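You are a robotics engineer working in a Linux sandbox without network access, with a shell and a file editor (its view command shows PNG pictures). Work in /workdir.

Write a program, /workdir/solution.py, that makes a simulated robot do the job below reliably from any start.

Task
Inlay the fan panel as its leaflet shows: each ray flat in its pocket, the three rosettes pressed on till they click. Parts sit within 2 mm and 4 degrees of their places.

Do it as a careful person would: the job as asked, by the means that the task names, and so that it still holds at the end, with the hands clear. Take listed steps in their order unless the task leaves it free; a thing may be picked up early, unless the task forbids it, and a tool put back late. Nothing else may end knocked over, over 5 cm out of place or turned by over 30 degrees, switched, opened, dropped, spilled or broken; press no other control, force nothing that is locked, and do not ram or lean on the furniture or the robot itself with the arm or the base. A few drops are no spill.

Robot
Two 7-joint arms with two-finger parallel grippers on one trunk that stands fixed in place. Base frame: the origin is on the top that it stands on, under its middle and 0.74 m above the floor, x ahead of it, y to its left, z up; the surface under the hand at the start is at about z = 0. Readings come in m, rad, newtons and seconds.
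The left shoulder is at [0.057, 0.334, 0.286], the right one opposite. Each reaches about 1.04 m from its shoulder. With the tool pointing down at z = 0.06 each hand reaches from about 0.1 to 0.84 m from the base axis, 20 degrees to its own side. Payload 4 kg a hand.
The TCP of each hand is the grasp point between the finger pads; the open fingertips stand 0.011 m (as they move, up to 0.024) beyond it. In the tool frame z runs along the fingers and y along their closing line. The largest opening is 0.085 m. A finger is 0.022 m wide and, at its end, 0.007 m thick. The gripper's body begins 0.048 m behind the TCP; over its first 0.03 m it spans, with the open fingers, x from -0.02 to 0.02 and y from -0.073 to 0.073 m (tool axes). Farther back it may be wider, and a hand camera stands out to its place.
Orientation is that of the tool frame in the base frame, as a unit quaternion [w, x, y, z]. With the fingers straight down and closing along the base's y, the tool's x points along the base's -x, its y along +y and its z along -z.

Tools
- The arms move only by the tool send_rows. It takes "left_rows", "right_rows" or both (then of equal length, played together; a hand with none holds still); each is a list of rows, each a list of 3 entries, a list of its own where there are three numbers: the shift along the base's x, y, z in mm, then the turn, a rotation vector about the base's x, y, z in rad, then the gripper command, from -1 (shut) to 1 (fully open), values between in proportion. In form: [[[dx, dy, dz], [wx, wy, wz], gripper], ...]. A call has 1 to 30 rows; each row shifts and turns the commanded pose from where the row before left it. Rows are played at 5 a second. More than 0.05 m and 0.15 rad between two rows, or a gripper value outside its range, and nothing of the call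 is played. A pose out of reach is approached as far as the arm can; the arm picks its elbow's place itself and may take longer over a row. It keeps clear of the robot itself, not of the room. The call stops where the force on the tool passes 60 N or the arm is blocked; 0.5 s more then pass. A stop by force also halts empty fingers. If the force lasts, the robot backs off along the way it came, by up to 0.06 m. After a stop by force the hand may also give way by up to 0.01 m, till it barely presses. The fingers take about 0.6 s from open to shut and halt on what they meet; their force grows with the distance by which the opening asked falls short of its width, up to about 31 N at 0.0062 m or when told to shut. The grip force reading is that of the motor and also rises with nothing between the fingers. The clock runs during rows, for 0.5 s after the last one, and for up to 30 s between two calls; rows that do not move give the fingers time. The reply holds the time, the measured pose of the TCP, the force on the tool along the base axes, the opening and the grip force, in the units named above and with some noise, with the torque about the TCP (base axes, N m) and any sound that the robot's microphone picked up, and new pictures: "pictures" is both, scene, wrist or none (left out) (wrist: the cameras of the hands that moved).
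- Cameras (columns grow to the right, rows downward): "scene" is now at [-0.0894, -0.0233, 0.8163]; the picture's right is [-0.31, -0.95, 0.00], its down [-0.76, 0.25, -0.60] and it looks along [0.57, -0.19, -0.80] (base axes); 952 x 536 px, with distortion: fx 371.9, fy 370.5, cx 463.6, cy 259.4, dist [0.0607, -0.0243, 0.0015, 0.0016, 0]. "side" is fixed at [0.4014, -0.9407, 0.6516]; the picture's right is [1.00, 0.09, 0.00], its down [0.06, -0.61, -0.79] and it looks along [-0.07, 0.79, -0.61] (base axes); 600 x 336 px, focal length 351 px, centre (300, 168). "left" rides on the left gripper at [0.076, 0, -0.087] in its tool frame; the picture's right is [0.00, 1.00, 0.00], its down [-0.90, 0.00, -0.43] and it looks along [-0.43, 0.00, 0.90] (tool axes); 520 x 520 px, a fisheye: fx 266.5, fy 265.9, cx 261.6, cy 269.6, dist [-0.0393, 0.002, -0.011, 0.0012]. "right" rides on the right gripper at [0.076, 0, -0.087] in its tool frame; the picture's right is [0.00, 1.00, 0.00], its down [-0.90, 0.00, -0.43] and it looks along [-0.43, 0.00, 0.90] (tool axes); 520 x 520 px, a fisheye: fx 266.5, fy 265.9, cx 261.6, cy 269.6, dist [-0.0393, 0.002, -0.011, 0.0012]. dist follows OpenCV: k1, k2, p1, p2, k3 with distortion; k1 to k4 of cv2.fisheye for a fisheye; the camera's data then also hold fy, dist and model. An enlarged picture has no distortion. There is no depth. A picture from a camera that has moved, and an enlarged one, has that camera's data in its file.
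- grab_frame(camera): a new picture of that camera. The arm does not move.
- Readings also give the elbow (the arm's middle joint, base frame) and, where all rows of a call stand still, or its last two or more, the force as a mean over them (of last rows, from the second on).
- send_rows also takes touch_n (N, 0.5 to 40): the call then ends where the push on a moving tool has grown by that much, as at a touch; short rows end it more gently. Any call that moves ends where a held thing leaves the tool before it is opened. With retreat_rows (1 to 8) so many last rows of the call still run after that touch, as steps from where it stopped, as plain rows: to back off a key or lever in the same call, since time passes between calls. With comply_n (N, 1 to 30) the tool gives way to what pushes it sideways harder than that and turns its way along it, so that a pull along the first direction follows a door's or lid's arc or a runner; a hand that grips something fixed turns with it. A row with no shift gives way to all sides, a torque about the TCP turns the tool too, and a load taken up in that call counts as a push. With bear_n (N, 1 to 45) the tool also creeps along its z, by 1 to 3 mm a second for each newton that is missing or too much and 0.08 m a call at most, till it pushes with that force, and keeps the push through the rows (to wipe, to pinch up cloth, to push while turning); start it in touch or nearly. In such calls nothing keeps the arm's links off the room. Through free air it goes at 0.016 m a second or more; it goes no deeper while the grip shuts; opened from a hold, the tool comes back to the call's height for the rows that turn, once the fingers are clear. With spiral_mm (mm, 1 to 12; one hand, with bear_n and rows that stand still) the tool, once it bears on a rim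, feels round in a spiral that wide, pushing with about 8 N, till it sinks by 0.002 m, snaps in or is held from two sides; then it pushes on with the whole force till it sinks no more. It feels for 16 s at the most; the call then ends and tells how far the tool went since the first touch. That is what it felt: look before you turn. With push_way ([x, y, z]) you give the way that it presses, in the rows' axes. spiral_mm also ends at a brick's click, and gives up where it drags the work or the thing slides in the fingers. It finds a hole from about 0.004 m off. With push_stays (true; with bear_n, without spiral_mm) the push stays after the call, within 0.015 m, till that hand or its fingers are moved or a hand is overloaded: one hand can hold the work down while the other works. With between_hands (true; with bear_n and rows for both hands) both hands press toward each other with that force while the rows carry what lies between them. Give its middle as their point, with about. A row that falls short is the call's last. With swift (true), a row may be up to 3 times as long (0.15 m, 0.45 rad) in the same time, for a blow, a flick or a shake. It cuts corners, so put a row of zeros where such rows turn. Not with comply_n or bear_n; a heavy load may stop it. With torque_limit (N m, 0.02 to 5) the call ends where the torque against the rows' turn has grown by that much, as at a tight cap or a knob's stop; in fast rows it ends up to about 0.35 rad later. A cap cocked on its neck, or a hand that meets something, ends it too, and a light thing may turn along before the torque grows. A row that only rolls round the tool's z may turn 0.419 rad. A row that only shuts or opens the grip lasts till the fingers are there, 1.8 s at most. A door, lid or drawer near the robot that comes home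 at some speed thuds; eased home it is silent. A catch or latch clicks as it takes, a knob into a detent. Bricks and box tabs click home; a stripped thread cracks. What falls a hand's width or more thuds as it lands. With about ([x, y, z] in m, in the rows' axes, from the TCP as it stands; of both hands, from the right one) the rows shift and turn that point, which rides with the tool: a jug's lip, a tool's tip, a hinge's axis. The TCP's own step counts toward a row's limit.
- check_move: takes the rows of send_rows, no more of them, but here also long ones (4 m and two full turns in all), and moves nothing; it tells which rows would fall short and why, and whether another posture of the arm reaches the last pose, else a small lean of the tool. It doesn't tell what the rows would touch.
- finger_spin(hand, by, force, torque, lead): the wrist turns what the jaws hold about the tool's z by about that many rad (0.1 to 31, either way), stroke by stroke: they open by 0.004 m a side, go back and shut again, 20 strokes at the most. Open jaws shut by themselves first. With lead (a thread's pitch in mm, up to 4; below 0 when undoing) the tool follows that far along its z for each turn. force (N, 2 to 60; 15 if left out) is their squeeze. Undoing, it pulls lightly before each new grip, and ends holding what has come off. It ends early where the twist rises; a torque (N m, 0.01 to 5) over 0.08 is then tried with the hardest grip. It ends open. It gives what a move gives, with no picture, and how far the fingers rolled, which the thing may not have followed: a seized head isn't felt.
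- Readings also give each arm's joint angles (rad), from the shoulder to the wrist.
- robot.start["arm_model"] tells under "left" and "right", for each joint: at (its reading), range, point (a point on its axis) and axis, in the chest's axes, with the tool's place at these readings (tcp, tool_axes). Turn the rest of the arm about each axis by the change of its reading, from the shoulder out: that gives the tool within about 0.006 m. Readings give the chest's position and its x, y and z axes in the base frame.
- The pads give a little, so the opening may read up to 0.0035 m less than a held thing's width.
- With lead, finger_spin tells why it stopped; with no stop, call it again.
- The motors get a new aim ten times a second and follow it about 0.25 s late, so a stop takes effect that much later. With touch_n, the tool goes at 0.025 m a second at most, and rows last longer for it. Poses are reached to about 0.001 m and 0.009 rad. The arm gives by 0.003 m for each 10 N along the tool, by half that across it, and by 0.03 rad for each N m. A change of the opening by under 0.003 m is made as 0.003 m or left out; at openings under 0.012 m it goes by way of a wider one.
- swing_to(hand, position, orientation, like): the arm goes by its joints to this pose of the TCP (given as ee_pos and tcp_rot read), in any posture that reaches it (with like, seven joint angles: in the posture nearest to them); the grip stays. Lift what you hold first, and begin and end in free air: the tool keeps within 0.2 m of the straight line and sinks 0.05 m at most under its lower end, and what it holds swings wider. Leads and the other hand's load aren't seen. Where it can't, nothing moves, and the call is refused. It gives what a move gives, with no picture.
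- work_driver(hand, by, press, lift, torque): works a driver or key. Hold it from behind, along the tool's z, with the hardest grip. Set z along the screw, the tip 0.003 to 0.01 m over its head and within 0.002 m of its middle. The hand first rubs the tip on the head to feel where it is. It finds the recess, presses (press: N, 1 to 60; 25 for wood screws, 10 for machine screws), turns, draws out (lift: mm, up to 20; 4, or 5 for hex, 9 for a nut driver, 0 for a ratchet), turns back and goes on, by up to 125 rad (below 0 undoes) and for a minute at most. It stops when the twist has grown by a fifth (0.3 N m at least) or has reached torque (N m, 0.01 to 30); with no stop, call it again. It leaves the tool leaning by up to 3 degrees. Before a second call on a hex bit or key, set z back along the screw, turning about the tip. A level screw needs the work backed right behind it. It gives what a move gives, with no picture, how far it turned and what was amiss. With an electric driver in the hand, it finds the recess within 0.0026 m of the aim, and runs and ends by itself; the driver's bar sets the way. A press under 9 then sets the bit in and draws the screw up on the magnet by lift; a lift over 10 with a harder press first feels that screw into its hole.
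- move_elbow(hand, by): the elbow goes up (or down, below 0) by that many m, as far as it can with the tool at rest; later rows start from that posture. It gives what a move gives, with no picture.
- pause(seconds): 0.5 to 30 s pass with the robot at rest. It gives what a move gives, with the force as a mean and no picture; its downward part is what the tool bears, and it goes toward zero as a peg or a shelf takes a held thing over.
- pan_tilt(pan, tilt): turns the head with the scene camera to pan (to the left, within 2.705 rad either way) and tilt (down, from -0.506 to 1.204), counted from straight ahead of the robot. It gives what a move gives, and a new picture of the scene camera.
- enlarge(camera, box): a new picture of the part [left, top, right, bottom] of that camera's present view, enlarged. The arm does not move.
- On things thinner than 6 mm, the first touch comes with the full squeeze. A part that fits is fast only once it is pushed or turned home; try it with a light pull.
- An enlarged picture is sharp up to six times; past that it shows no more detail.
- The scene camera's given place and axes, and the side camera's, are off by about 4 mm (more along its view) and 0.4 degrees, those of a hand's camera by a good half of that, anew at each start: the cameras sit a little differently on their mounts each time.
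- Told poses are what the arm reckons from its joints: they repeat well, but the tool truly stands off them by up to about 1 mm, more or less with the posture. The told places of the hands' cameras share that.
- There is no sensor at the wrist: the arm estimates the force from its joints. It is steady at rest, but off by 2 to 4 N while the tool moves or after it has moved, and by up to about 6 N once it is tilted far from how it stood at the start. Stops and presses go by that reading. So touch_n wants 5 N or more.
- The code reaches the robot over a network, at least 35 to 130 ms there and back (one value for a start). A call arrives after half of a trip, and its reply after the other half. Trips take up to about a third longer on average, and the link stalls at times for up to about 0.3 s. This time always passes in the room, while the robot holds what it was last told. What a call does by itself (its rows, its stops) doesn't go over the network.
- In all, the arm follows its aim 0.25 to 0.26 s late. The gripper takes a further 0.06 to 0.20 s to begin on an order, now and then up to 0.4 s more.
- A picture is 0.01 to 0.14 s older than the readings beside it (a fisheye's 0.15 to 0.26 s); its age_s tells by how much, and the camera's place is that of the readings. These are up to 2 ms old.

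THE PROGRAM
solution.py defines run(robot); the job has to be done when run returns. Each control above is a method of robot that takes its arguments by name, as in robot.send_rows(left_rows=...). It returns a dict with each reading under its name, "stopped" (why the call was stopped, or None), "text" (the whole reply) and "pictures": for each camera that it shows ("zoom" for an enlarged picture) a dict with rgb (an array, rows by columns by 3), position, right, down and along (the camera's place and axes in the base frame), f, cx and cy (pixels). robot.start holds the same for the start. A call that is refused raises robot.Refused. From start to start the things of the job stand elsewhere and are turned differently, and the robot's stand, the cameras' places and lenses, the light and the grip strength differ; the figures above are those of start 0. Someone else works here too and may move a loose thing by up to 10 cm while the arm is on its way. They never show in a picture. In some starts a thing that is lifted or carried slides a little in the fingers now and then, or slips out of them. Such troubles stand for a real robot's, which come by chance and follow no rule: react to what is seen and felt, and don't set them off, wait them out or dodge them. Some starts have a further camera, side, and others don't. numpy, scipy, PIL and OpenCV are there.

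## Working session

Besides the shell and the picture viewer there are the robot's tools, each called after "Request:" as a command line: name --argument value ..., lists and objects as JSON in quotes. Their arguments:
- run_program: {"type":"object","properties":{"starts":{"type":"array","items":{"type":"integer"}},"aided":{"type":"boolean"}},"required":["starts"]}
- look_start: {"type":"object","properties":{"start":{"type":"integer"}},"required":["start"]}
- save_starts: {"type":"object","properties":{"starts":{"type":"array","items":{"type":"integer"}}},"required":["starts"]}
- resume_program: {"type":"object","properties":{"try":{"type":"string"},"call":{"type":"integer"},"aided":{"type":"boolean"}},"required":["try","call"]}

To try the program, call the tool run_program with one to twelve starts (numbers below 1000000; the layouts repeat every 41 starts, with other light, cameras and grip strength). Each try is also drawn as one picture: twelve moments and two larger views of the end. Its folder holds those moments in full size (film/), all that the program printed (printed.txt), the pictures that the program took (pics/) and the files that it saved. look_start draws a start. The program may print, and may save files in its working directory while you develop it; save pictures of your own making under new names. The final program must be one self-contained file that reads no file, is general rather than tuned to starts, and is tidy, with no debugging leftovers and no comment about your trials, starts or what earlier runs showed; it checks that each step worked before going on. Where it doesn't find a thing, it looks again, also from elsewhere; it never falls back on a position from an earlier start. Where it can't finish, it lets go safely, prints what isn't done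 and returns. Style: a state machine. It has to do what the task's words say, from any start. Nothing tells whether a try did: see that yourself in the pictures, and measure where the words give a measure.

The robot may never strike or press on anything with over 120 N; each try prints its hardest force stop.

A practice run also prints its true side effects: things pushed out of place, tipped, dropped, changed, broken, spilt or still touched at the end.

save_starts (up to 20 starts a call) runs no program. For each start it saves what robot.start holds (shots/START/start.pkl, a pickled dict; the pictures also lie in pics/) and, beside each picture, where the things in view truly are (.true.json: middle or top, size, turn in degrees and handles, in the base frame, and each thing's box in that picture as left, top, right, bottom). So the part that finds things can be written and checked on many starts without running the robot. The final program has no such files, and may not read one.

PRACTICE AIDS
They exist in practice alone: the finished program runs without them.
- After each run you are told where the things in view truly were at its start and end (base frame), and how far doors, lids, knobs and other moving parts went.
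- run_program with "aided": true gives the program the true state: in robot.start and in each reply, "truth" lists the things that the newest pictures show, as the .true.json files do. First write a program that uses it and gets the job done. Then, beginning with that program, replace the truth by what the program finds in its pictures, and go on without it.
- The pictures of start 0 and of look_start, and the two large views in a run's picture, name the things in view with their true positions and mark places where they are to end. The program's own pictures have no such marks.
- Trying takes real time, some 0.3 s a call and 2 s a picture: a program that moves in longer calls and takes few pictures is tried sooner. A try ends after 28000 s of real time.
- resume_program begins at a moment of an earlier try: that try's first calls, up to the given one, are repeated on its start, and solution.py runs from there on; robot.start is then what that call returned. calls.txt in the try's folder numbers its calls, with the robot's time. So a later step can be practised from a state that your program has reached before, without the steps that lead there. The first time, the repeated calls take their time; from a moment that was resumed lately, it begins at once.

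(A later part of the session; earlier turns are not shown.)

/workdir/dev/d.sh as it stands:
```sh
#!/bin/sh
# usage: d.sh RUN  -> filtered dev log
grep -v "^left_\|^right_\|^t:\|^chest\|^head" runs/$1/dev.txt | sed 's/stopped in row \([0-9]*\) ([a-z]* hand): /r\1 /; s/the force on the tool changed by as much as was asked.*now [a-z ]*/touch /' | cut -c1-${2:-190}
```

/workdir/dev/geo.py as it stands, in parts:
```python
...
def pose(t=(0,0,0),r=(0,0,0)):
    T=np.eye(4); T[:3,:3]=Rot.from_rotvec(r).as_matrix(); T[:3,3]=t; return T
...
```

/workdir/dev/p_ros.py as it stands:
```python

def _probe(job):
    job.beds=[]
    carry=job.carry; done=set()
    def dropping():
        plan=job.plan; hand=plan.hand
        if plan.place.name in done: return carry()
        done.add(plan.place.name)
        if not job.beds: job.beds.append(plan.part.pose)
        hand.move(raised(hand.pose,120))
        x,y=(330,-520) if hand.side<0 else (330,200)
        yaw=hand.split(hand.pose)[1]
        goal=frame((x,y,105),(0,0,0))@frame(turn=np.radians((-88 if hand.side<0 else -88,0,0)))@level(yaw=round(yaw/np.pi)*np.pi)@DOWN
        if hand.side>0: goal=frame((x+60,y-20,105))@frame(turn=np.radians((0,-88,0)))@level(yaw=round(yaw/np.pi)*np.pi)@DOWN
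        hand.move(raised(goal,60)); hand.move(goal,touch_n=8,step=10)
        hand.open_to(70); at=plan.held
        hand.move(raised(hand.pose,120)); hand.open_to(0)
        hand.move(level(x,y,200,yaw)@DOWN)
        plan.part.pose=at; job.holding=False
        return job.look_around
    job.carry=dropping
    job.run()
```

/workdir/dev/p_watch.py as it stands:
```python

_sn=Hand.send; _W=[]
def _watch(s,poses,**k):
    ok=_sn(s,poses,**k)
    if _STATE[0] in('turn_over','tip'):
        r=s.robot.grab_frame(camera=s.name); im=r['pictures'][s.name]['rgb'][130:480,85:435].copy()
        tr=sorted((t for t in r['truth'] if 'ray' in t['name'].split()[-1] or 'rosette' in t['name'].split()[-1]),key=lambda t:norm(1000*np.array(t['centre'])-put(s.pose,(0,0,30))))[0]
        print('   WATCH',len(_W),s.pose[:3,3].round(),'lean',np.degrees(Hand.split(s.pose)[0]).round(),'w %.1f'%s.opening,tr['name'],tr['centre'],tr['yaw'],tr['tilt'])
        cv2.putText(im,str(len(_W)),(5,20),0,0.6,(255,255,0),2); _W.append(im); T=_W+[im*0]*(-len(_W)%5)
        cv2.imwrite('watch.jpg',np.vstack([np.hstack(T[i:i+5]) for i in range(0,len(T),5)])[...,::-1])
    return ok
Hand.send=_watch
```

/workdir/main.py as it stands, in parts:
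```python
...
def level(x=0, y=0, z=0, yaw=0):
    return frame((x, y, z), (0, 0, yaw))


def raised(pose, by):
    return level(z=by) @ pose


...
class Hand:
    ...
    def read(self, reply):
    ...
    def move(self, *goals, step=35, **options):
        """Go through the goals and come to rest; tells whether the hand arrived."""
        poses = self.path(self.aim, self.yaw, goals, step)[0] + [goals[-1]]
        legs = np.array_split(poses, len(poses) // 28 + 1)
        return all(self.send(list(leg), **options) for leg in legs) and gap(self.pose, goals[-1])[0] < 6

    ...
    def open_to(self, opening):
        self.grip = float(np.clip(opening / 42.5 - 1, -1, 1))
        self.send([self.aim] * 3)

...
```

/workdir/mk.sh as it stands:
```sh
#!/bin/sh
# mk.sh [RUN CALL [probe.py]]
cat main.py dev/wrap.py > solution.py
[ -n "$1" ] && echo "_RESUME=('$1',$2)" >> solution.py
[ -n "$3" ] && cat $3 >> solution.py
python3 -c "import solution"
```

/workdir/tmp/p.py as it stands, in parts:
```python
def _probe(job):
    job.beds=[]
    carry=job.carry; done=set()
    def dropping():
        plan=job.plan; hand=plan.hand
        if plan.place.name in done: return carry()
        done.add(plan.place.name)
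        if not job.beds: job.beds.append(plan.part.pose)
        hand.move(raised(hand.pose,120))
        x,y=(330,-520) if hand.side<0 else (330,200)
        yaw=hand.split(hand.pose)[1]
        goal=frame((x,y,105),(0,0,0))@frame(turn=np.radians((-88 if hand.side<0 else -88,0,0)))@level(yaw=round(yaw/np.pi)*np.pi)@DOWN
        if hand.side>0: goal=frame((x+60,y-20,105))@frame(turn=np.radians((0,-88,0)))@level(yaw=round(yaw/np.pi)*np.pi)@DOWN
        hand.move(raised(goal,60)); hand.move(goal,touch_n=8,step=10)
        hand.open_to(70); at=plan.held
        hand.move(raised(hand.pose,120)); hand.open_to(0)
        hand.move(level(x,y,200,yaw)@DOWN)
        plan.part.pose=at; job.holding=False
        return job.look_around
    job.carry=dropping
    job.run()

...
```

```bash
cd /workdir && python3 - <<'EOF'
s=open('dev/p_ros.py').read()
s=s.replace("if plan.place.name in done:","if plan.place.name in done or hand.side>0:").replace("(x,y,105),(0,0,0)","(x,y,175),(0,0,0)").replace("(-88 if hand.side<0 else -88,0,0)","(-125,0,0)")
s=s.replace("hand.move(raised(goal,60)); hand.move(goal,touch_n=8,step=10)","goal=raised(goal,90); hand.move(goal); hand.move(raised(goal,-10),touch_n=8,step=10)")
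s=s.replace("x,y=(330,-520)","x,y=(330,-470)")
s=s.replace("job.carry=dropping","job.carry=job.find_panel=dropping").replace("plan.part.pose=at;","plan.part.pose=level(x,y,9);")
open('dev/p_ros.py','w').write(s)
EOF
(cat dev/p_ros.py dev/p_watch.py) > tmp/p.py; ./mk.sh 026_start1 268 tmp/p.py
cat > dev/e.sh <<'EOF'
#!/bin/sh
dev/d.sh $1 170 | awk '/truth-est/{t=$0;next} /#.*(ray|rosette) sup/{l=t" "$0; next} {if(l!=""){print l; l=""} print}' | grep -v "move True\|send\|tone\|panel sup"| sed 's/  */ /g; s/moved \[[^]]*\] //' | cut -c1-150
EOF
chmod +x dev/e.sh
```

```text
(no output)
```

Request:
resume_program --try "026_start1" --call 268 --aided true

```text
start 1: the program ran to its end; ended at 500 s after 117 calls; force stops 0; side effects: none; picture: runs/035_start1/film.png
truly, at the start (base frame, m): fan panel middle [0.29, -0.149, 0.021], turned -84.0 degrees; walnut ray middle [0.305, 0.14, 0.021], turned -90.0 degrees; lime ray middle [0.195, -0.433, 0.021], turned 90.0 degrees; cherry ray middle [0.185, 0.14, 0.021], turned -90.0 degrees; lime ray middle [0.365, 0.14, 0.021], turned 90.0 degrees; walnut ray middle [0.48, -0.519, 0.015], turned 91.0 degrees; lime ray middle [0.394, -0.482, 0.021], turned 85.0 degrees; cherry ray middle [0.265, -0.433, 0.021], turned -90.0 degrees; lime ray middle [0.245, 0.14, 0.021], turned 90.0 degrees; walnut ray middle [0.425, 0.14, 0.021], turned -90.0 degrees; large rosette middle [0.27, -0.609, 0.02], turned -94.0 degrees; small rosette middle [0.223, 0.25, 0.02], turned 134.0 degrees; small rosette middle [0.295, 0.26, 0.02], turned -90.0 degrees; fan panel leaflet middle [0.574, -0.156, 0.133], turned -90.0 degrees; ray board middle [0.305, 0.185, 0.005], turned -90.0 degrees; rosette board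 middle [0.305, -0.485, 0.005], turned -90.0 degrees
truly, at the end (base frame, m): fan panel middle [0.29, -0.149, 0.021], turned -84.0 degrees; walnut ray middle [0.329, -0.145, 0.032], turned 6.0 degrees; lime ray middle [0.288, -0.237, 0.032], turned -54.0 degrees; cherry ray middle [0.299, -0.084, 0.032], turned 46.0 degrees; lime ray middle [0.271, -0.065, 0.032], turned 66.0 degrees; walnut ray middle [0.237, -0.056, 0.032], turned 86.0 degrees; lime ray middle [0.326, -0.18, 0.032], turned -14.0 degrees; cherry ray middle [0.312, -0.212, 0.032], turned -34.0 degrees; lime ray middle [0.319, -0.112, 0.032], turned 26.0 degrees; walnut ray middle [0.257, -0.251, 0.032], turned -74.0 degrees; large rosette middle [0.23, -0.155, 0.043], turned -84.0 degrees; small rosette middle [0.218, -0.315, 0.039], turned 141.0 degrees; small rosette middle [0.187, -0.001, 0.039], turned -84.0 degrees; rosette board middle [0.305, -0.485, 0.005], turned -90.0 degrees; orange t-shirt middle [0.241, 0.427, 0.043], its own corners (two of the hem, then the upper outer ends) [[0.25, 0.333, 0.004], [0.224, 0.437, 0.002], [0.369, 0.347, 0.011], [0.175, 0.362, 0.001]], the middle of its top edge [0.274, 0.537, 0.004], 12% lying open; duster middle [0.507, 0.392, 0.018], its own corners [[0.566, 0.449, 0.003], [0.609, 0.372, 0.007], [0.37, 0.34, 0.001], [0.538, 0.465, 0.009]], 31% lying open
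truly, parts that move: door lever turns from 0 (shut) to 40 (open) degrees: -0 at the start, -0 to -0 on the way, -0 at the end
The fan panel is inlaid.
```

```bash
cd /workdir && dev/e.sh 035_start1 | head -50
```

```text
[360 c276] look_around 
 #0 parts [('cl', 342, -462, 1.0)]
[361 c278] choose 
[361 c279] approach right large rosette cost 0 from [ 342. -462. 6.] lean 1
 truth-est [ 1.2 0.4 -0.7] yaw -94.0 tilt 0 #1 large rosette sup 1.00 at [ 340.8 -462.4 9.2] yaw 26.5 tilt 0.1 w 48.1
[364 c282] grasp 
 truth-est [ 1.3 1. -0.7] yaw -94.0 tilt 0 #2 large rosette sup 1.00 at [ 339.7 -463. 9.2] yaw 26.5 tilt 0.0 w 30.0
[369 c286] carry 
 truth-est [ 1.3 0.8 -0.2] yaw -84.0 tilt 0 #3 large rosette sup 0.94 at [ 228.6 -156.8 61.7] yaw 35.6 tilt 0.2 w 30.0
[373 c288] align 
 truth-est [0.9 0.4 0.2] yaw -84.0 tilt 0 #5 large rosette sup 0.96 at [ 230. -156.4 46.3] yaw 35.6 tilt 0.2 w 30.0
[374 c292] press_on 
[389 c302] check 
 truth-est [ 0.1 0.7 -0.3] yaw -84.0 tilt 0 #8 large rosette sup 0.96 at [ 228.9 -155.7 31.8] yaw 36.3 tilt 0.2 w 37.3
[389 c304] tick_off 
[389 c304] choose 
[399 c307] approach left left small rosette cost 29 from [295. 261. 5.] lean 8
 truth-est [-0.5 -1.2 0.5] yaw -90.0 tilt 0 #9 small rosette sup 0.93 at [295.5 261.2 8. ] yaw 45.1 tilt 0.1 w 36.7
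[402 c310] grasp 
 truth-est [-0.9 -0.9 0.8] yaw -90.0 tilt 1 #10 small rosette sup 0.95 at [294.8 262. 8.7] yaw 45.0 tilt 1.1 w 18.9
[407 c314] carry 
 truth-est [-0.4 -0.9 0.1] yaw -85.0 tilt 0 #11 small rosette sup 0.98 at [186.4 -1.1 61.4] yaw 50.5 tilt 0.0 w 18.9
[410 c316] align 
 truth-est [-1.1 -0.8 1. ] yaw -84.0 tilt 0 #13 small rosette sup 0.84 at [188.2 -0.2 40.5] yaw 51.0 tilt 0.2 w 18.9
[412 c320] press_on 
[425 c329] check 
 truth-est [-0.2 -1.4 1.1] yaw -84.0 tilt 0 #16 small rosette sup 0.86 at [187.3 0.4 26.4] yaw 50.8 tilt 0.2 w 25.9
[425 c331] tick_off 
[425 c331] choose 
[433 c334] approach right right small rosette cost 25 from [223. 251. 4.] lean 24
 truth-est [-0.4 0.7 -0.9] yaw 134.0 tilt 0 #17 small rosette sup 0.99 at [223.4 249.3 9.4] yaw -1.0 tilt 0.1 w 37.3
[439 c337] grasp 
 truth-est [-0.3 1.1 0.9] yaw 134.0 tilt 1 #18 small rosette sup 0.70 at [224.4 248.9 8.6] yaw -1.0 tilt 1.0 w 18.4
[466 c350] look_around 
 #19 parts [('ws', 334, -480, 0.97)]
[467 c352] choose 
[467 c353] approach right right small rosette cost 24 from [ 334. -480. 5.] lean 24
 truth-est [-0.7 1.4 0.1] yaw 103.0 tilt 0 #20 small rosette sup 0.99 at [ 335.7 -479.4 8.4] yaw 12.6 tilt 0.2 w 37.5
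[470 c356] grasp 
 truth-est [-0.4 1.8 0.8] yaw 103.0 tilt 1 #21 small rosette sup 0.88 at [ 335.3 -479.9 8.7] yaw 12.8 tilt 0.8 w 18.9
[475 c360] carry 
 truth-est [-0.8 0.7 0.6] yaw 140.0 tilt 0 #22 small rosette sup 0.99 at [ 218.8 -315.7 61.9] yaw 50.4 tilt 0.3 w 18.9
[478 c362] align 
 truth-est [0.2 0.3 0.8] yaw 141.0 tilt 0 #24 small rosette sup 0.95 at [ 217.8 -316.4 40.7] yaw 51.1 tilt 0.3 w 18.9
[479 c366] retry 
[481 c367] carry 
 truth-est [-0.9 0.6 0.7] yaw 141.0 tilt 0 #26 small rosette sup 0.98 at [ 218.9 -315.6 61.8] yaw 51.1 tilt 0.3 w 18.9
[482 c369] align 
 truth-est [-1.1 1.1 0.3] yaw 141.0 tilt 1 #28 small rosette sup 0.97 at [ 218.1 -316.1 41.2] yaw 50.6 tilt 0.2 w 18.9
[484 c373] press_on 
```

```bash
cd /workdir && head -8 runs/035_start1/dev.txt | cut -c1-200; sed -n 268,277p runs/035_start1/calls.txt; ls runs/035_start1/film | head -20
```

```text
    send r {'touch_n': 8} -> None [ 329.5 -470.6  257.3] F [-0.3 -0.2  0.8] {}
[360 c276] look_around 
    send r {} -> None [ 325.2 -461.4  239.3] F [ 1.1 -0.6 -0.2] {'heard': 'thud'}
    #0 parts [('cl', 342, -462, 1.0)]
[361 c278] choose 
[361 c279] approach right large rosette cost 0 from [ 342. -462.    6.] lean 1
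        truth-est [ 1.2  0.4 -0.7] yaw -94.0 tilt 0
    #1 large rosette sup 1.00 moved [-1.0, 0.2, 2.8, 1.2, -0.0, -0.0] at [ 340.8 -462.4    9.2] yaw 26.5 tilt 0.1 w 48.1
268 340.2 s enlarge
269 341.8 s send_rows
270 345.2 s send_rows
271 348.5 s send_rows
272 349.7 s send_rows
273 351.2 s send_rows
274 352.8 s send_rows
275 354.3 s send_rows
276 360.3 s send_rows
277 361.4 s send_rows
00_340s.png
01_360s.png
02_360s.png
03_380s.png
04_402s.png
05_424s.png
06_424s.png
07_449s.png
08_473s.png
09_499s.png
10_499s.png
11_500s.png
```

```bash
cd /workdir && python3 - <<'EOF'
s=open('dev/p_ros.py').read()
s=s.replace("(-125,0,0)","(-100,0,0)").replace("(x,y,175),(0,0,0)","(x,y,40),(0,0,0)").replace("goal=raised(goal,90); hand.move(goal); hand.move(raised(goal,-10),touch_n=8,step=10)","goal=raised(goal,105); hand.move(raised(goal,60)); hand.move(goal,touch_n=8,step=10)")
s=s.replace("hand.open_to(70); at=plan.held","hand.open_to(85); hand.move(hand.pose@level(z=-40))")
s=s.replace("x,y=(330,-470)","x,y=(380,-540)")
open('dev/p_ros.py','w').write(s)
EOF
cat dev/p_ros.py; (cat dev/p_ros.py dev/p_watch.py) > tmp/p.py; ./mk.sh 026_start1 268 tmp/p.py
```

```text
def _probe(job):
    job.beds=[]
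    carry=job.carry; done=set()
    def dropping():
        plan=job.plan; hand=plan.hand
        if plan.place.name in done or hand.side>0: return carry()
        done.add(plan.place.name)
        if not job.beds: job.beds.append(plan.part.pose)
        hand.move(raised(hand.pose,120))
        x,y=(380,-540) if hand.side<0 else (330,200)
        yaw=hand.split(hand.pose)[1]
        goal=frame((x,y,40),(0,0,0))@frame(turn=np.radians((-100,0,0)))@level(yaw=round(yaw/np.pi)*np.pi)@DOWN
        if hand.side>0: goal=frame((x+60,y-20,105))@frame(turn=np.radians((0,-88,0)))@level(yaw=round(yaw/np.pi)*np.pi)@DOWN
        goal=raised(goal,105); hand.move(raised(goal,60)); hand.move(goal,touch_n=8,step=10)
        hand.open_to(85); hand.move(hand.pose@level(z=-40))
        hand.move(raised(hand.pose,120)); hand.open_to(0)
        hand.move(level(x,y,200,yaw)@DOWN)
        plan.part.pose=level(x,y,9); job.holding=False
        return job.look_around
    job.carry=job.find_panel=dropping
    job.run()
```

Request:
resume_program --try "026_start1" --call 268 --aided true

```text
start 1: the program ran to its end; ended at 507 s after 113 calls; force stops 0; side effects: none; picture: runs/036_start1/film.png
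truly, at the start (base frame, m): fan panel middle [0.29, -0.149, 0.021], turned -84.0 degrees; walnut ray middle [0.305, 0.14, 0.021], turned -90.0 degrees; lime ray middle [0.195, -0.433, 0.021], turned 90.0 degrees; cherry ray middle [0.185, 0.14, 0.021], turned -90.0 degrees; lime ray middle [0.365, 0.14, 0.021], turned 90.0 degrees; walnut ray middle [0.48, -0.519, 0.015], turned 91.0 degrees; lime ray middle [0.394, -0.482, 0.021], turned 85.0 degrees; cherry ray middle [0.265, -0.433, 0.021], turned -90.0 degrees; lime ray middle [0.245, 0.14, 0.021], turned 90.0 degrees; walnut ray middle [0.425, 0.14, 0.021], turned -90.0 degrees; large rosette middle [0.27, -0.609, 0.02], turned -94.0 degrees; small rosette middle [0.223, 0.25, 0.02], turned 134.0 degrees; small rosette middle [0.295, 0.26, 0.02], turned -90.0 degrees; fan panel leaflet middle [0.574, -0.156, 0.133], turned -90.0 degrees; ray board middle [0.305, 0.185, 0.005], turned -90.0 degrees; rosette board middle [0.305, -0.485, 0.005], turned -90.0 degrees
truly, at the end (base frame, m): fan panel middle [0.291, -0.149, 0.021], turned -84.0 degrees; walnut ray middle [0.329, -0.145, 0.032], turned 6.0 degrees; lime ray middle [0.288, -0.236, 0.032], turned -54.0 degrees; cherry ray middle [0.299, -0.084, 0.032], turned 46.0 degrees; lime ray middle [0.271, -0.065, 0.032], turned 66.0 degrees; walnut ray middle [0.237, -0.056, 0.032], turned 86.0 degrees; lime ray middle [0.327, -0.18, 0.032], turned -14.0 degrees; cherry ray middle [0.312, -0.212, 0.032], turned -34.0 degrees; lime ray middle [0.319, -0.112, 0.032], turned 26.0 degrees; walnut ray middle [0.257, -0.251, 0.032], turned -74.0 degrees; large rosette middle [0.23, -0.155, 0.043], turned -24.0 degrees; small rosette middle [0.219, -0.315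, 0.039], turned 141.0 degrees; small rosette middle [0.187, -0.001, 0.039], turned -84.0 degrees; rosette board middle [0.305, -0.485, 0.005], turned -90.0 degrees; orange t-shirt middle [0.241, 0.427, 0.043], its own corners (two of the hem, then the upper outer ends) [[0.25, 0.333, 0.004], [0.224, 0.437, 0.002], [0.369, 0.347, 0.011], [0.175, 0.362, 0.001]], the middle of its top edge [0.274, 0.537, 0.004], 12% lying open; duster middle [0.507, 0.392, 0.018], its own corners [[0.566, 0.449, 0.003], [0.609, 0.372, 0.007], [0.37, 0.34, 0.001], [0.538, 0.465, 0.009]], 31% lying open
truly, parts that move: door lever turns from 0 (shut) to 40 (open) degrees: -0 at the start, -0 to -0 on the way, -0 at the end
The fan panel is inlaid.
```

```bash
cd /workdir && dev/e.sh 036_start1 | grep -v "tilt [01] #" | head -70
```

```text
[362 c276] look_around 
 #0 parts [('cl', 381, -576, 1.0)]
[363 c278] choose 
[363 c279] approach right large rosette cost 0 from [ 381. -576. 6.] lean 1
[366 c282] grasp 
[370 c286] carry 
[375 c288] align 
[376 c292] press_on 
[392 c303] check 
[392 c305] tick_off 
[392 c305] choose 
[402 c308] approach left left small rosette cost 29 from [295. 261. 5.] lean 8
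[405 c311] grasp 
[410 c315] carry 
[413 c317] align 
[415 c321] press_on 
[429 c331] check 
[429 c333] tick_off 
[429 c333] choose 
[437 c336] approach right right small rosette cost 25 from [223. 251. 4.] lean 24
[444 c340] grasp 
 truth-est [-0.2 1. 0.3] yaw 134.0 tilt 2 #18 small rosette sup 0.77 at [224.5 249. 9.2] yaw -1.4 tilt 1.8 w 18.4
[473 c353] look_around 
 #19 parts [('ws', 318, -625, 0.85)]
[475 c355] choose 
[475 c356] approach right right small rosette cost 24 from [ 318. -625. 7.] lean 15
[479 c359] grasp 
[484 c363] carry 
[488 c365] align 
[489 c369] press_on 
[501 c377] check 
[501 c379] tick_off 
[501 c379] choose 
The fan panel is inlaid.
PANEL [229.7, -156.1, -0.0, 0.0, 0.0, -84.2]
```

```bash
cd /workdir; ls; wc -l main.py; cat mk.sh; sed -n 1,420p main.py
```

```text
dev
main.py
mk.sh
pics
runs
shots
solution.py
start0
tmp
tools.py
v.png
v2.png
1399 main.py
#!/bin/sh
# mk.sh [RUN CALL [probe.py]]
cat main.py dev/wrap.py > solution.py
[ -n "$1" ] && echo "_RESUME=('$1',$2)" >> solution.py
[ -n "$3" ] && cat $3 >> solution.py
python3 -c "import solution"
"""Inlay the fan panel: nine rays into their pockets, then three rosettes onto their pegs.

Everything is found with the hand cameras, by fitting the known shapes to the edges in a picture.
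A held part and the panel are measured from the same camera place, so that the errors of arm and
camera cancel where it counts. Lengths are in mm, angles in rad, poses are 4 x 4 matrices.
"""
from contextlib import suppress
from dataclasses import dataclass
from functools import partial
from itertools import product

import cv2
import numpy as np
from numpy.linalg import inv, norm
from scipy.optimize import least_squares, linear_sum_assignment
from scipy.spatial.transform import Rotation


# ------------------------------------------------------------------ geometry

def frame(shift=(0, 0, 0), turn=(0, 0, 0)):
    pose = np.eye(4)
    pose[:3, :3] = Rotation.from_rotvec(turn).as_matrix()
    pose[:3, 3] = shift
    return pose


def level(x=0, y=0, z=0, yaw=0):
    return frame((x, y, z), (0, 0, yaw))


def raised(pose, by):
    return level(z=by) @ pose


def put(pose, points):
    return np.asarray(points, float) @ pose[:3, :3].T + pose[:3, 3]


def turn_of(pose):
    return Rotation.from_matrix(pose[:3, :3]).as_rotvec()


def yaw_of(pose):
    return np.arctan2(pose[1, 0], pose[0, 0])


def tilt_of(pose):
    return np.arccos(np.clip(pose[2, 2], -1, 1))


def toppled(pose):
    return tilt_of(pose) > np.radians(35)


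def wrap(angle, period=2 * np.pi):
    return (angle + period / 2) % period - period / 2


def gap(a, b):
    """Distance and angle between two poses."""
    between = inv(a) @ b
    return norm(between[:3, 3]), norm(turn_of(between))


def blend(a, b, share):
    """The pose that lies this share of the way from a to b."""
    between = inv(a) @ b
    return a @ frame(share * between[:3, 3], share * turn_of(between))


def circle(x, y, radius, count=32):
    angles = np.arange(count) * 2 * np.pi / count
    return np.c_[x + radius * np.cos(angles), y + radius * np.sin(angles)]


def mirrored(half):
    """Anticlockwise outline from its lower half, given from the left end to the right end."""
    half = np.array(half, float)
    return np.vstack([half, half[-2:0:-1] * (1, -1)])


def inset(outline, by):
    side = np.roll(outline, -1, 0) - outline
    after = side[:, ::-1] * (-1, 1) / norm(side, axis=1, keepdims=True)
    before = np.roll(after, 1, 0)
    return outline + by * (after + before) / (1 + (after * before).sum(1, keepdims=True))


def layers(*rings):
    """Corners of a convex solid from its (outline, height) rings."""
    return np.vstack([np.c_[outline, np.full(len(outline), z)] for outline, z in rings])


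def block(xs, ys, zs):
    return np.array([(x, y, z) for x in np.linspace(*xs, 3) for y in np.linspace(*ys, 3) for z in zs])


def along_sides(corners, counts):
    """Points and directions along a closed line, so many on each of its sides."""
    sides = np.roll(corners, -1, 0) - corners
    index = np.repeat(np.arange(len(corners)), counts)
    share = (np.arange(len(index)) - (np.cumsum(counts) - counts)[index] + 0.5) / counts[index]
    return corners[index] + share[:, None] * sides[index], sides[index]


ANY, DARKER_INSIDE, NEW_MATERIAL = range(3)     # what marks an edge in a picture
EDGE = np.dtype([("point", float, 3), ("direction", float, 3), ("kind", int), ("wall", float), ("weight", float)])


def edge_samples(points, directions, kind, wall=0.0, weight=1.0):
    """Points on an edge; wall is the height of a face that rises from it to a second edge."""
    samples = np.zeros(len(points), EDGE)
    for name, value in zip(EDGE.names, (points, directions, kind, wall, weight)):
        samples[name] = value
    return samples


# ------------------------------------------------------------------ the kit

DOWN = np.diag([-1.0, 1.0, -1.0, 1.0])      # the tool pointing down, at no yaw
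FINGERTIP = np.array([(-11, 0, 24), (11, 0, 24)], float)      # its corners when shut, in the tool's frame
LEANS = (0, 5, -5, 10, -10, 15, -15, 20, -20, 26, -26, 32, 38, 44)      # degrees; the camera rises with them
PINCH_SLACK = np.radians(25)                # by this much the fingers themselves turn a rim that they pinch
LAY_ROLL = np.radians(48)                   # a pinched part that leans so far falls onto its underside
PART_HEIGHT = 23.0
BOARD_TOP, POCKET_FLOOR, PANEL_TOP, HUB_TOP, PEG_HEIGHT = 9.0, 20.0, 27.0, 32.0, 10.0


def tips_at(tool, x, z):
    """The tool, shifted till its shut fingertips stand over (x, 0) and reach down to z."""
    tips = put(tool, FINGERTIP)
    return frame((x - tips[:, 0].mean(), -tips[:, 1].mean(), z - tips[:, 2].min())) @ tool


@dataclass(eq=False)
class Shape:
    """A part in its own frame, whose origin is the middle of its underside."""
    name: str
    outline: np.ndarray
    body: list              # convex solids
    wall: float             # the height of the body's upright side
    handle: np.ndarray      # the ridge or boss that the fingers take
    width: float            # of the handle where it is taken
    shoulder: float         # the height down to which the fingertips may go
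    entry: float            # how far over its home it first meets the panel
    petals: int             # 1 for a ray
    topple: float           # its tilt where it lies on handle and rim

    @property
    def half_width(self):
        return self.outline[:, 1].max()

    def edges(self, view, pose):
        """Samples of the silhouettes of body and handle."""
        solids = self.body + [self.handle]
        covered = view.cover([put(pose, solid) for solid in solids])
        from_top = put(inv(pose), view.pose[:3, 3])[2] > 0
        found = []
        for solid in solids:
            pixels = view.pixels(put(pose, solid))
            hull = cv2.convexHull(pixels.astype(np.float32), returnPoints=False)[:, 0]
            lengths = norm(np.roll(pixels[hull], -1, 0) - pixels[hull], axis=1)
            points, directions = along_sides(solid[hull], np.ceil(lengths / 5).astype(int).clip(0, 150))
            at, outward = view.across(pose, points, directions)
            outer = view.pick(covered, at + 2.5 * outward) == 0
            samples = edge_samples(points, directions, np.where(outer, NEW_MATERIAL, ANY),
                                   (self.wall - points[:, 2]).clip(0), np.where(outer, 1.0, 0.4))
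            found.append(samples[points[:, 2] > self.shoulder + 4 if solid is self.handle and from_top else outer])
        return np.concatenate(found)

    def solids(self, pose):
        return [put(pose, solid) for solid in self.body + [self.handle]]

    def lowest(self, pose):
        return np.vstack(self.solids(pose))[:, 2].min()

    def resting(self, pose):
        """The ways in which the part may rest about this pose: upright first, then toppled to each side."""
        middle = (0, 0, PART_HEIGHT / 3)
        axes = circle(0, 0, self.topple, 2 if self.petals == 1 else 8)
        for x, y in [(0, 0), *axes]:
            turned = level(yaw=yaw_of(pose)) @ frame(turn=(x, y, 0))
            shift = put(pose, middle) - put(turned, middle)
            yield level(*shift[:2], self.lowest(pose) - self.lowest(turned)) @ turned

    def apart(self, pose, other):
        """The most by which the outline at one pose stands beside that at another, seen from above."""
        rim = layers((self.outline, 0))
        return norm((put(pose, rim) - put(other, rim))[:, :2], axis=1).max()

    def grips(self):
        """(lean in degrees, pose of the tool in the part's frame) for each way to take the handle."""
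        headings = (0, np.pi) if self.petals == 1 else np.arange(12) * np.pi / 6
        for heading in headings:
            for lean in LEANS:
                tool = level(yaw=heading) @ frame(turn=(0, np.radians(lean), 0)) @ DOWN
                along = 0 if self.petals > 1 else np.clip(18 + 50 * tool[0, 2], 18, 36)
                yield lean, tips_at(tool, along, self.shoulder)


def ray_shape():
    outline = mirrored([(-62.5, 0), (-57.95, -5.36), (36.35, -21.97), (54.6, -17.1), (62.5, 0)])
    plate = layers((inset(outline, 1.2), 0), (outline, 2), (outline, 10), (inset(outline, 1.6), 12))
    ridge = layers(*[(circle(x, 0, radius - less, 12), z) for x, radius in ((-21.5, 5.5), (38.2, 10.5))
                     for z, less in ((12, 0), (20.3, 0), (22, 0.4), (PART_HEIGHT, 3))])
    return Shape("ray", outline, [plate], 10, ridge, width=20, shoulder=12.5, entry=PANEL_TOP - POCKET_FLOOR,
                 petals=1, topple=np.radians(136))


def rosette_shape(name, petals, radii, boss, topple):
    angles = np.linspace(-1, 1, 9) * np.pi / petals
    radii = np.r_[radii[:0:-1], radii]
    rims = [np.c_[radii * np.cos(angles + turn), radii * np.sin(angles + turn)]
            for turn in np.arange(petals) * 2 * np.pi / petals]
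    wedges = [np.vstack([rim, np.roll(rim[[0, -1]], 1, 0) * -0.2]) for rim in rims]
    knob = layers(*[(circle(0, 0, boss * share), z)
                    for z, share in ((4.5, 1), (17.6, 1), (21, 0.72), (PART_HEIGHT, 0.35))])
    return Shape(name, np.vstack(rims), [layers((wedge, 0), (wedge, 4.5)) for wedge in wedges], 4.5, knob,
                 width=2 * boss, shoulder=9.0, entry=PEG_HEIGHT, petals=petals, topple=np.radians(topple))


RAY = ray_shape()
LARGE = rosette_shape("large rosette", 12, [47.1, 46.7, 45.5, 43.6, 41.5], boss=15.0, topple=155)
SMALL = rosette_shape("small rosette", 8, [21.15, 20.95, 20.4, 19.6, 18.6], boss=9.6, topple=128)

# The panel's frame has its origin on the table under the hub; the fan opens toward +y.
POCKET_ANGLES = np.radians(np.arange(10, 180, 20))
POCKET = mirrored([(36.44, 0), (41.38, -5.84), (136.11, -22.51), (154.61, -17.49), (162.8, 0)])
PANEL_OUTLINE = np.vstack([circle(0, 0, 176, 120)[:61], [(-184, 0), (-184, -52), (184, -52), (184, 0)]])
PANEL_MIDDLE = (0, 60, PANEL_TOP)


def rim_samples(corners, kind):
    lengths = norm(np.roll(corners, -1, 0) - corners, axis=1)
    return edge_samples(*along_sides(corners, np.ceil(lengths / 3).astype(int)), kind)


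POCKET_RIMS = [rim_samples(put(level(yaw=angle), layers((POCKET, PANEL_TOP))), DARKER_INSIDE)
               for angle in POCKET_ANGLES]
HUB_RIM = rim_samples(layers((circle(0, 0, 30, 48), HUB_TOP)), ANY)
PANEL_RIM = rim_samples(layers((PANEL_OUTLINE, PANEL_TOP)), NEW_MATERIAL)


def panel_edges(view, pose, inlaid=()):
    """Samples of the rims of hub and pockets and of the panel's silhouette, where no inlaid part hides them."""
    rim = PANEL_RIM.copy()
    facing = np.cross(rim["direction"], put(inv(pose), view.pose[:3, 3]) - rim["point"])[:, 2] < 0
    rim["point"][facing, 2], rim["wall"][facing] = 0, PANEL_TOP
    samples = np.concatenate(POCKET_RIMS + [HUB_RIM, rim])
    hidden = view.cover([solid for place in inlaid for solid in place.shape.solids(pose @ place.pose)], margin=2)
    return samples[view.pick(hidden, view.pixels(put(pose, samples["point"]))) == 0]


@dataclass(eq=False)
class Place:
    """Where a part belongs, in the panel's frame."""
    name: str
    step: int               # in the leaflet
    shape: Shape
    wood: str
    pose: np.ndarray
    filled: bool = False
    attempts: int = 0

    def poses(self, panel):
        """The poses of the part at home, one for each petal that may point along the panel."""
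        petals = self.shape.petals
        return [panel @ self.pose @ level(yaw=2 * np.pi * k / petals) for k in range(petals)]

    def miss(self, panel, pose):
        """How far a part at this pose is from home: sideways, upward, and its angle."""
        home = min(self.poses(panel), key=lambda home: gap(home, pose)[1])
        off = inv(home) @ pose
        return norm(off[:2, 3]), off[2, 3], norm(turn_of(off))


def leaflet_places():
    woods = "walnut lime cherry lime walnut lime cherry lime walnut".split()
    steps = {"walnut": 2, "cherry": 3, "lime": 4}
    places = [Place(f"{wood} ray in pocket {k + 1}", steps[wood], RAY, wood,
                    level(yaw=angle) @ level(99.7, 0, POCKET_FLOOR))
              for k, (wood, angle) in enumerate(zip(woods, POCKET_ANGLES))]
    places.append(Place("large rosette", 5, LARGE, "cherry", level(0, 0, HUB_TOP)))
    places += [Place(f"{side} small rosette", 6, SMALL, "walnut", level(x, -27, PANEL_TOP))
               for side, x in (("right", 158), ("left", -158))]
    return places


@dataclass(eq=False)
class Part:
    shape: Shape
    wood: str
    pose: np.ndarray
    support: float = 0.0    # the share of its outline that the picture bore out
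    missed: bool = False    # whether the fingers failed to take its handle

    def pinches(self, bed):
        """For a toppled part: (lean, tool at its raised rim, tool that lays it on the bed) for each way."""
        rim = put(self.pose, layers((self.shape.outline, self.shape.wall / 2)))
        top = rim[rim[:, 2].argmax()]
        at_top = level(*top, np.arctan2(-self.pose[0, 2], self.pose[1, 2]))     # the handle faces its +y
        along = -put(inv(at_top), self.pose[:3, 3])[0]
        overhang = tilt_of(self.pose) - np.pi / 2
        roll = overhang - np.clip(overhang, -PINCH_SLACK, PINCH_SLACK)
        across, height = self.shape.half_width * np.array([1 - 2 * np.sin(LAY_ROLL), 2 * np.cos(LAY_ROLL)])
        for heading, lean, end in product((0, np.pi), (0, 10, -10, 20), (0, np.pi)):
            tool = level(yaw=heading) @ frame(turn=(0, np.radians(lean), 0)) @ DOWN @ level(z=-12)
            yield (lean, at_top @ frame(turn=(-roll, 0, 0)) @ tool,
                   bed @ level(yaw=end) @ frame((along, across, height), (LAY_ROLL, 0, 0)) @ tool)


# ------------------------------------------------------------------ seeing

# Tones (log green, log red/green, log green/blue), counted from that of the oak panel.
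TONES = {"walnut": (-0.7, 0.04, -0.28), "cherry": (-0.35, 0.25, -0.03), "lime": (0.24, -0.12, -0.22),
         "oak": (-0.1, 0.0, 0.0), "shaded oak": (-0.7, 0.05, 0.08), "table": (-0.2, -0.41, -0.28),
         "board": (-0.05, -0.28, -0.5), "paper": (0.5, -0.17, -0.36), "grey": (-1.0, -0.19, -0.39),
         "yellow": (0.1, 0.0, 0.7)}
TONE_SPREAD = (0.35, 0.06, 0.1)
OPPONENT = np.array([[0.3, 0.5, 0.2], [1.2, -1.2, 0], [0.5, 0.5, -1.0]], np.float32)
NUDGES = [frame(nudge[:3], nudge[3:]) for nudge in 1e-4 * np.eye(6)]
CELL = 3.0                                  # mm for each cell of a view from above


def tones(rgb):
    logs = np.log(np.asarray(rgb, np.float32) + 4)
    return np.stack([logs[..., 1], logs[..., 0] - logs[..., 1], logs[..., 1] - logs[..., 2]], -1)


def unlikeness(seen, material):
    return (((seen - TONES[material]) / TONE_SPREAD) ** 2).sum(-1)


def likeness(rgb, oak):
    """For each material, how likely it is that the colours show it."""
    seen = tones(rgb) - oak
    misfit = np.array([unlikeness(seen, material) for material in TONES])
    weights = np.exp((misfit.min(0) - misfit) / 2)
    return dict(zip(TONES, (weights / weights.sum(0)).astype(np.float32)))


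def camera_pose(picture):
    axes = np.array([picture["right"], picture["down"], picture["along"]], float).T
    return frame(1000 * np.array(picture["position"]), Rotation.from_matrix(axes).as_rotvec())


def project(lens, points):
    """Pixels of points that are given in the camera's frame."""
    flat = points[..., :2] / np.maximum(points[..., 2:], 1.0)
    if lens.get("model") == "fisheye":
        radius = np.maximum(norm(flat, axis=-1, keepdims=True), 1e-9)
        angle = np.arctan(radius).clip(0, 1.25)
        flat = flat / radius * angle * np.polyval([*lens["dist"][::-1], 1], angle ** 2)
    return flat * (lens["f"], lens.get("fy", lens["f"])) + (lens["cx"], lens["cy"])


def gripper_solids(tool, opening):
    """Blocks that hold the fingers and their links at this opening."""
    half = opening / 2
    tip = 24 - 52.5 * (1 - np.sqrt(1 - ((half - 4.8) / 57.15) ** 2))
    blocks = [block((-12, 12), (half - 1, half + 8), (tip - 40, tip + 1)),
              block((-9, 9), (half, half + 15), (tip - 40, tip - 3)),
              block((-15, 15), (half - 1, half + 22), (tip - 52, tip - 32)),
              block((-21, 21), (half / 2 + 5, half / 2 + 28), (-75, tip - 47)),
              block((-21, 21), (half / 2 + 28, half / 2 + 52), (-75, tip - 47)),
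              block((-30, 38), (0, 45), (-90, -66))]
    blocks += [corners * (1, -1, 1) for corners in blocks]
    return [put(tool, corners) for corners in blocks]


class View:
    """A picture of a hand camera, with what is known to stand in the way masked out."""

    def __init__(self, picture, hand):
        self.lens = picture
        self.rgb = np.ascontiguousarray(picture["rgb"])
        self.told = camera_pose(picture)
        self.pose = self.told @ hand.camera_error
        self.inverse = inv(self.pose)
        self.colours = cv2.GaussianBlur(self.rgb.astype(np.float32) @ OPPONENT.T, (0, 0), 0.8)
        self.hues = cv2.GaussianBlur(np.ascontiguousarray(tones(self.rgb)[..., 1:]), (0, 0), 1.1)
        height, width = self.rgb.shape[:2]
        self.clear = np.zeros((height, width), np.uint8)
        self.clear[4:-4, 4:-4] = 1
        if picture.get("model") == "fisheye":
            rows, columns = np.ogrid[:height, :width]
            self.clear[np.hypot(columns - picture["cx"], rows - picture["cy"]) > 0.93 * picture["f"]] = 0
        self.hide(gripper_solids(hand.pose, hand.opening))

    def pixels(self, points):
        return project(self.lens, put(self.inverse, points))

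    def pick(self, image, pixels):
        """The image's values at these pixels; 0 outside of it."""
        height, width = image.shape[:2]
        columns, rows = np.rint(pixels).astype(int).T
        inside = (columns >= 0) & (columns < width) & (rows >= 0) & (rows < height)
        return image[rows.clip(0, height - 1), columns.clip(0, width - 1)] * inside

    def cover(self, solids, margin=0):
        """A mask of the convex solids, grown by so many pixels."""
        mask = np.zeros_like(self.clear)
        for solid in solids:
            hull = cv2.convexHull(np.rint(self.pixels(solid).clip(-4000, 4000) * 4).astype(np.int32))
            cv2.fillConvexPoly(mask, hull, 1, shift=2)
        return cv2.dilate(mask, np.ones((2 * margin + 1,) * 2, np.uint8))

    def hide(self, solids):
        self.clear[self.cover(solids, margin=3) > 0] = 0

    def across(self, pose, points, directions):
        """Where points of a line appear, and the line's normal there."""
        at = self.pixels(put(pose, points))
        step = directions / norm(directions, axis=1, keepdims=True) * 0.05
        tangent = self.pixels(put(pose, points + step)) - at
        return at, tangent[:, ::-1] * (1, -1) / (norm(tangent, axis=1, keepdims=True) + 1e-12)

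    @staticmethod
    def slopes(image, at, normal, offsets):
```

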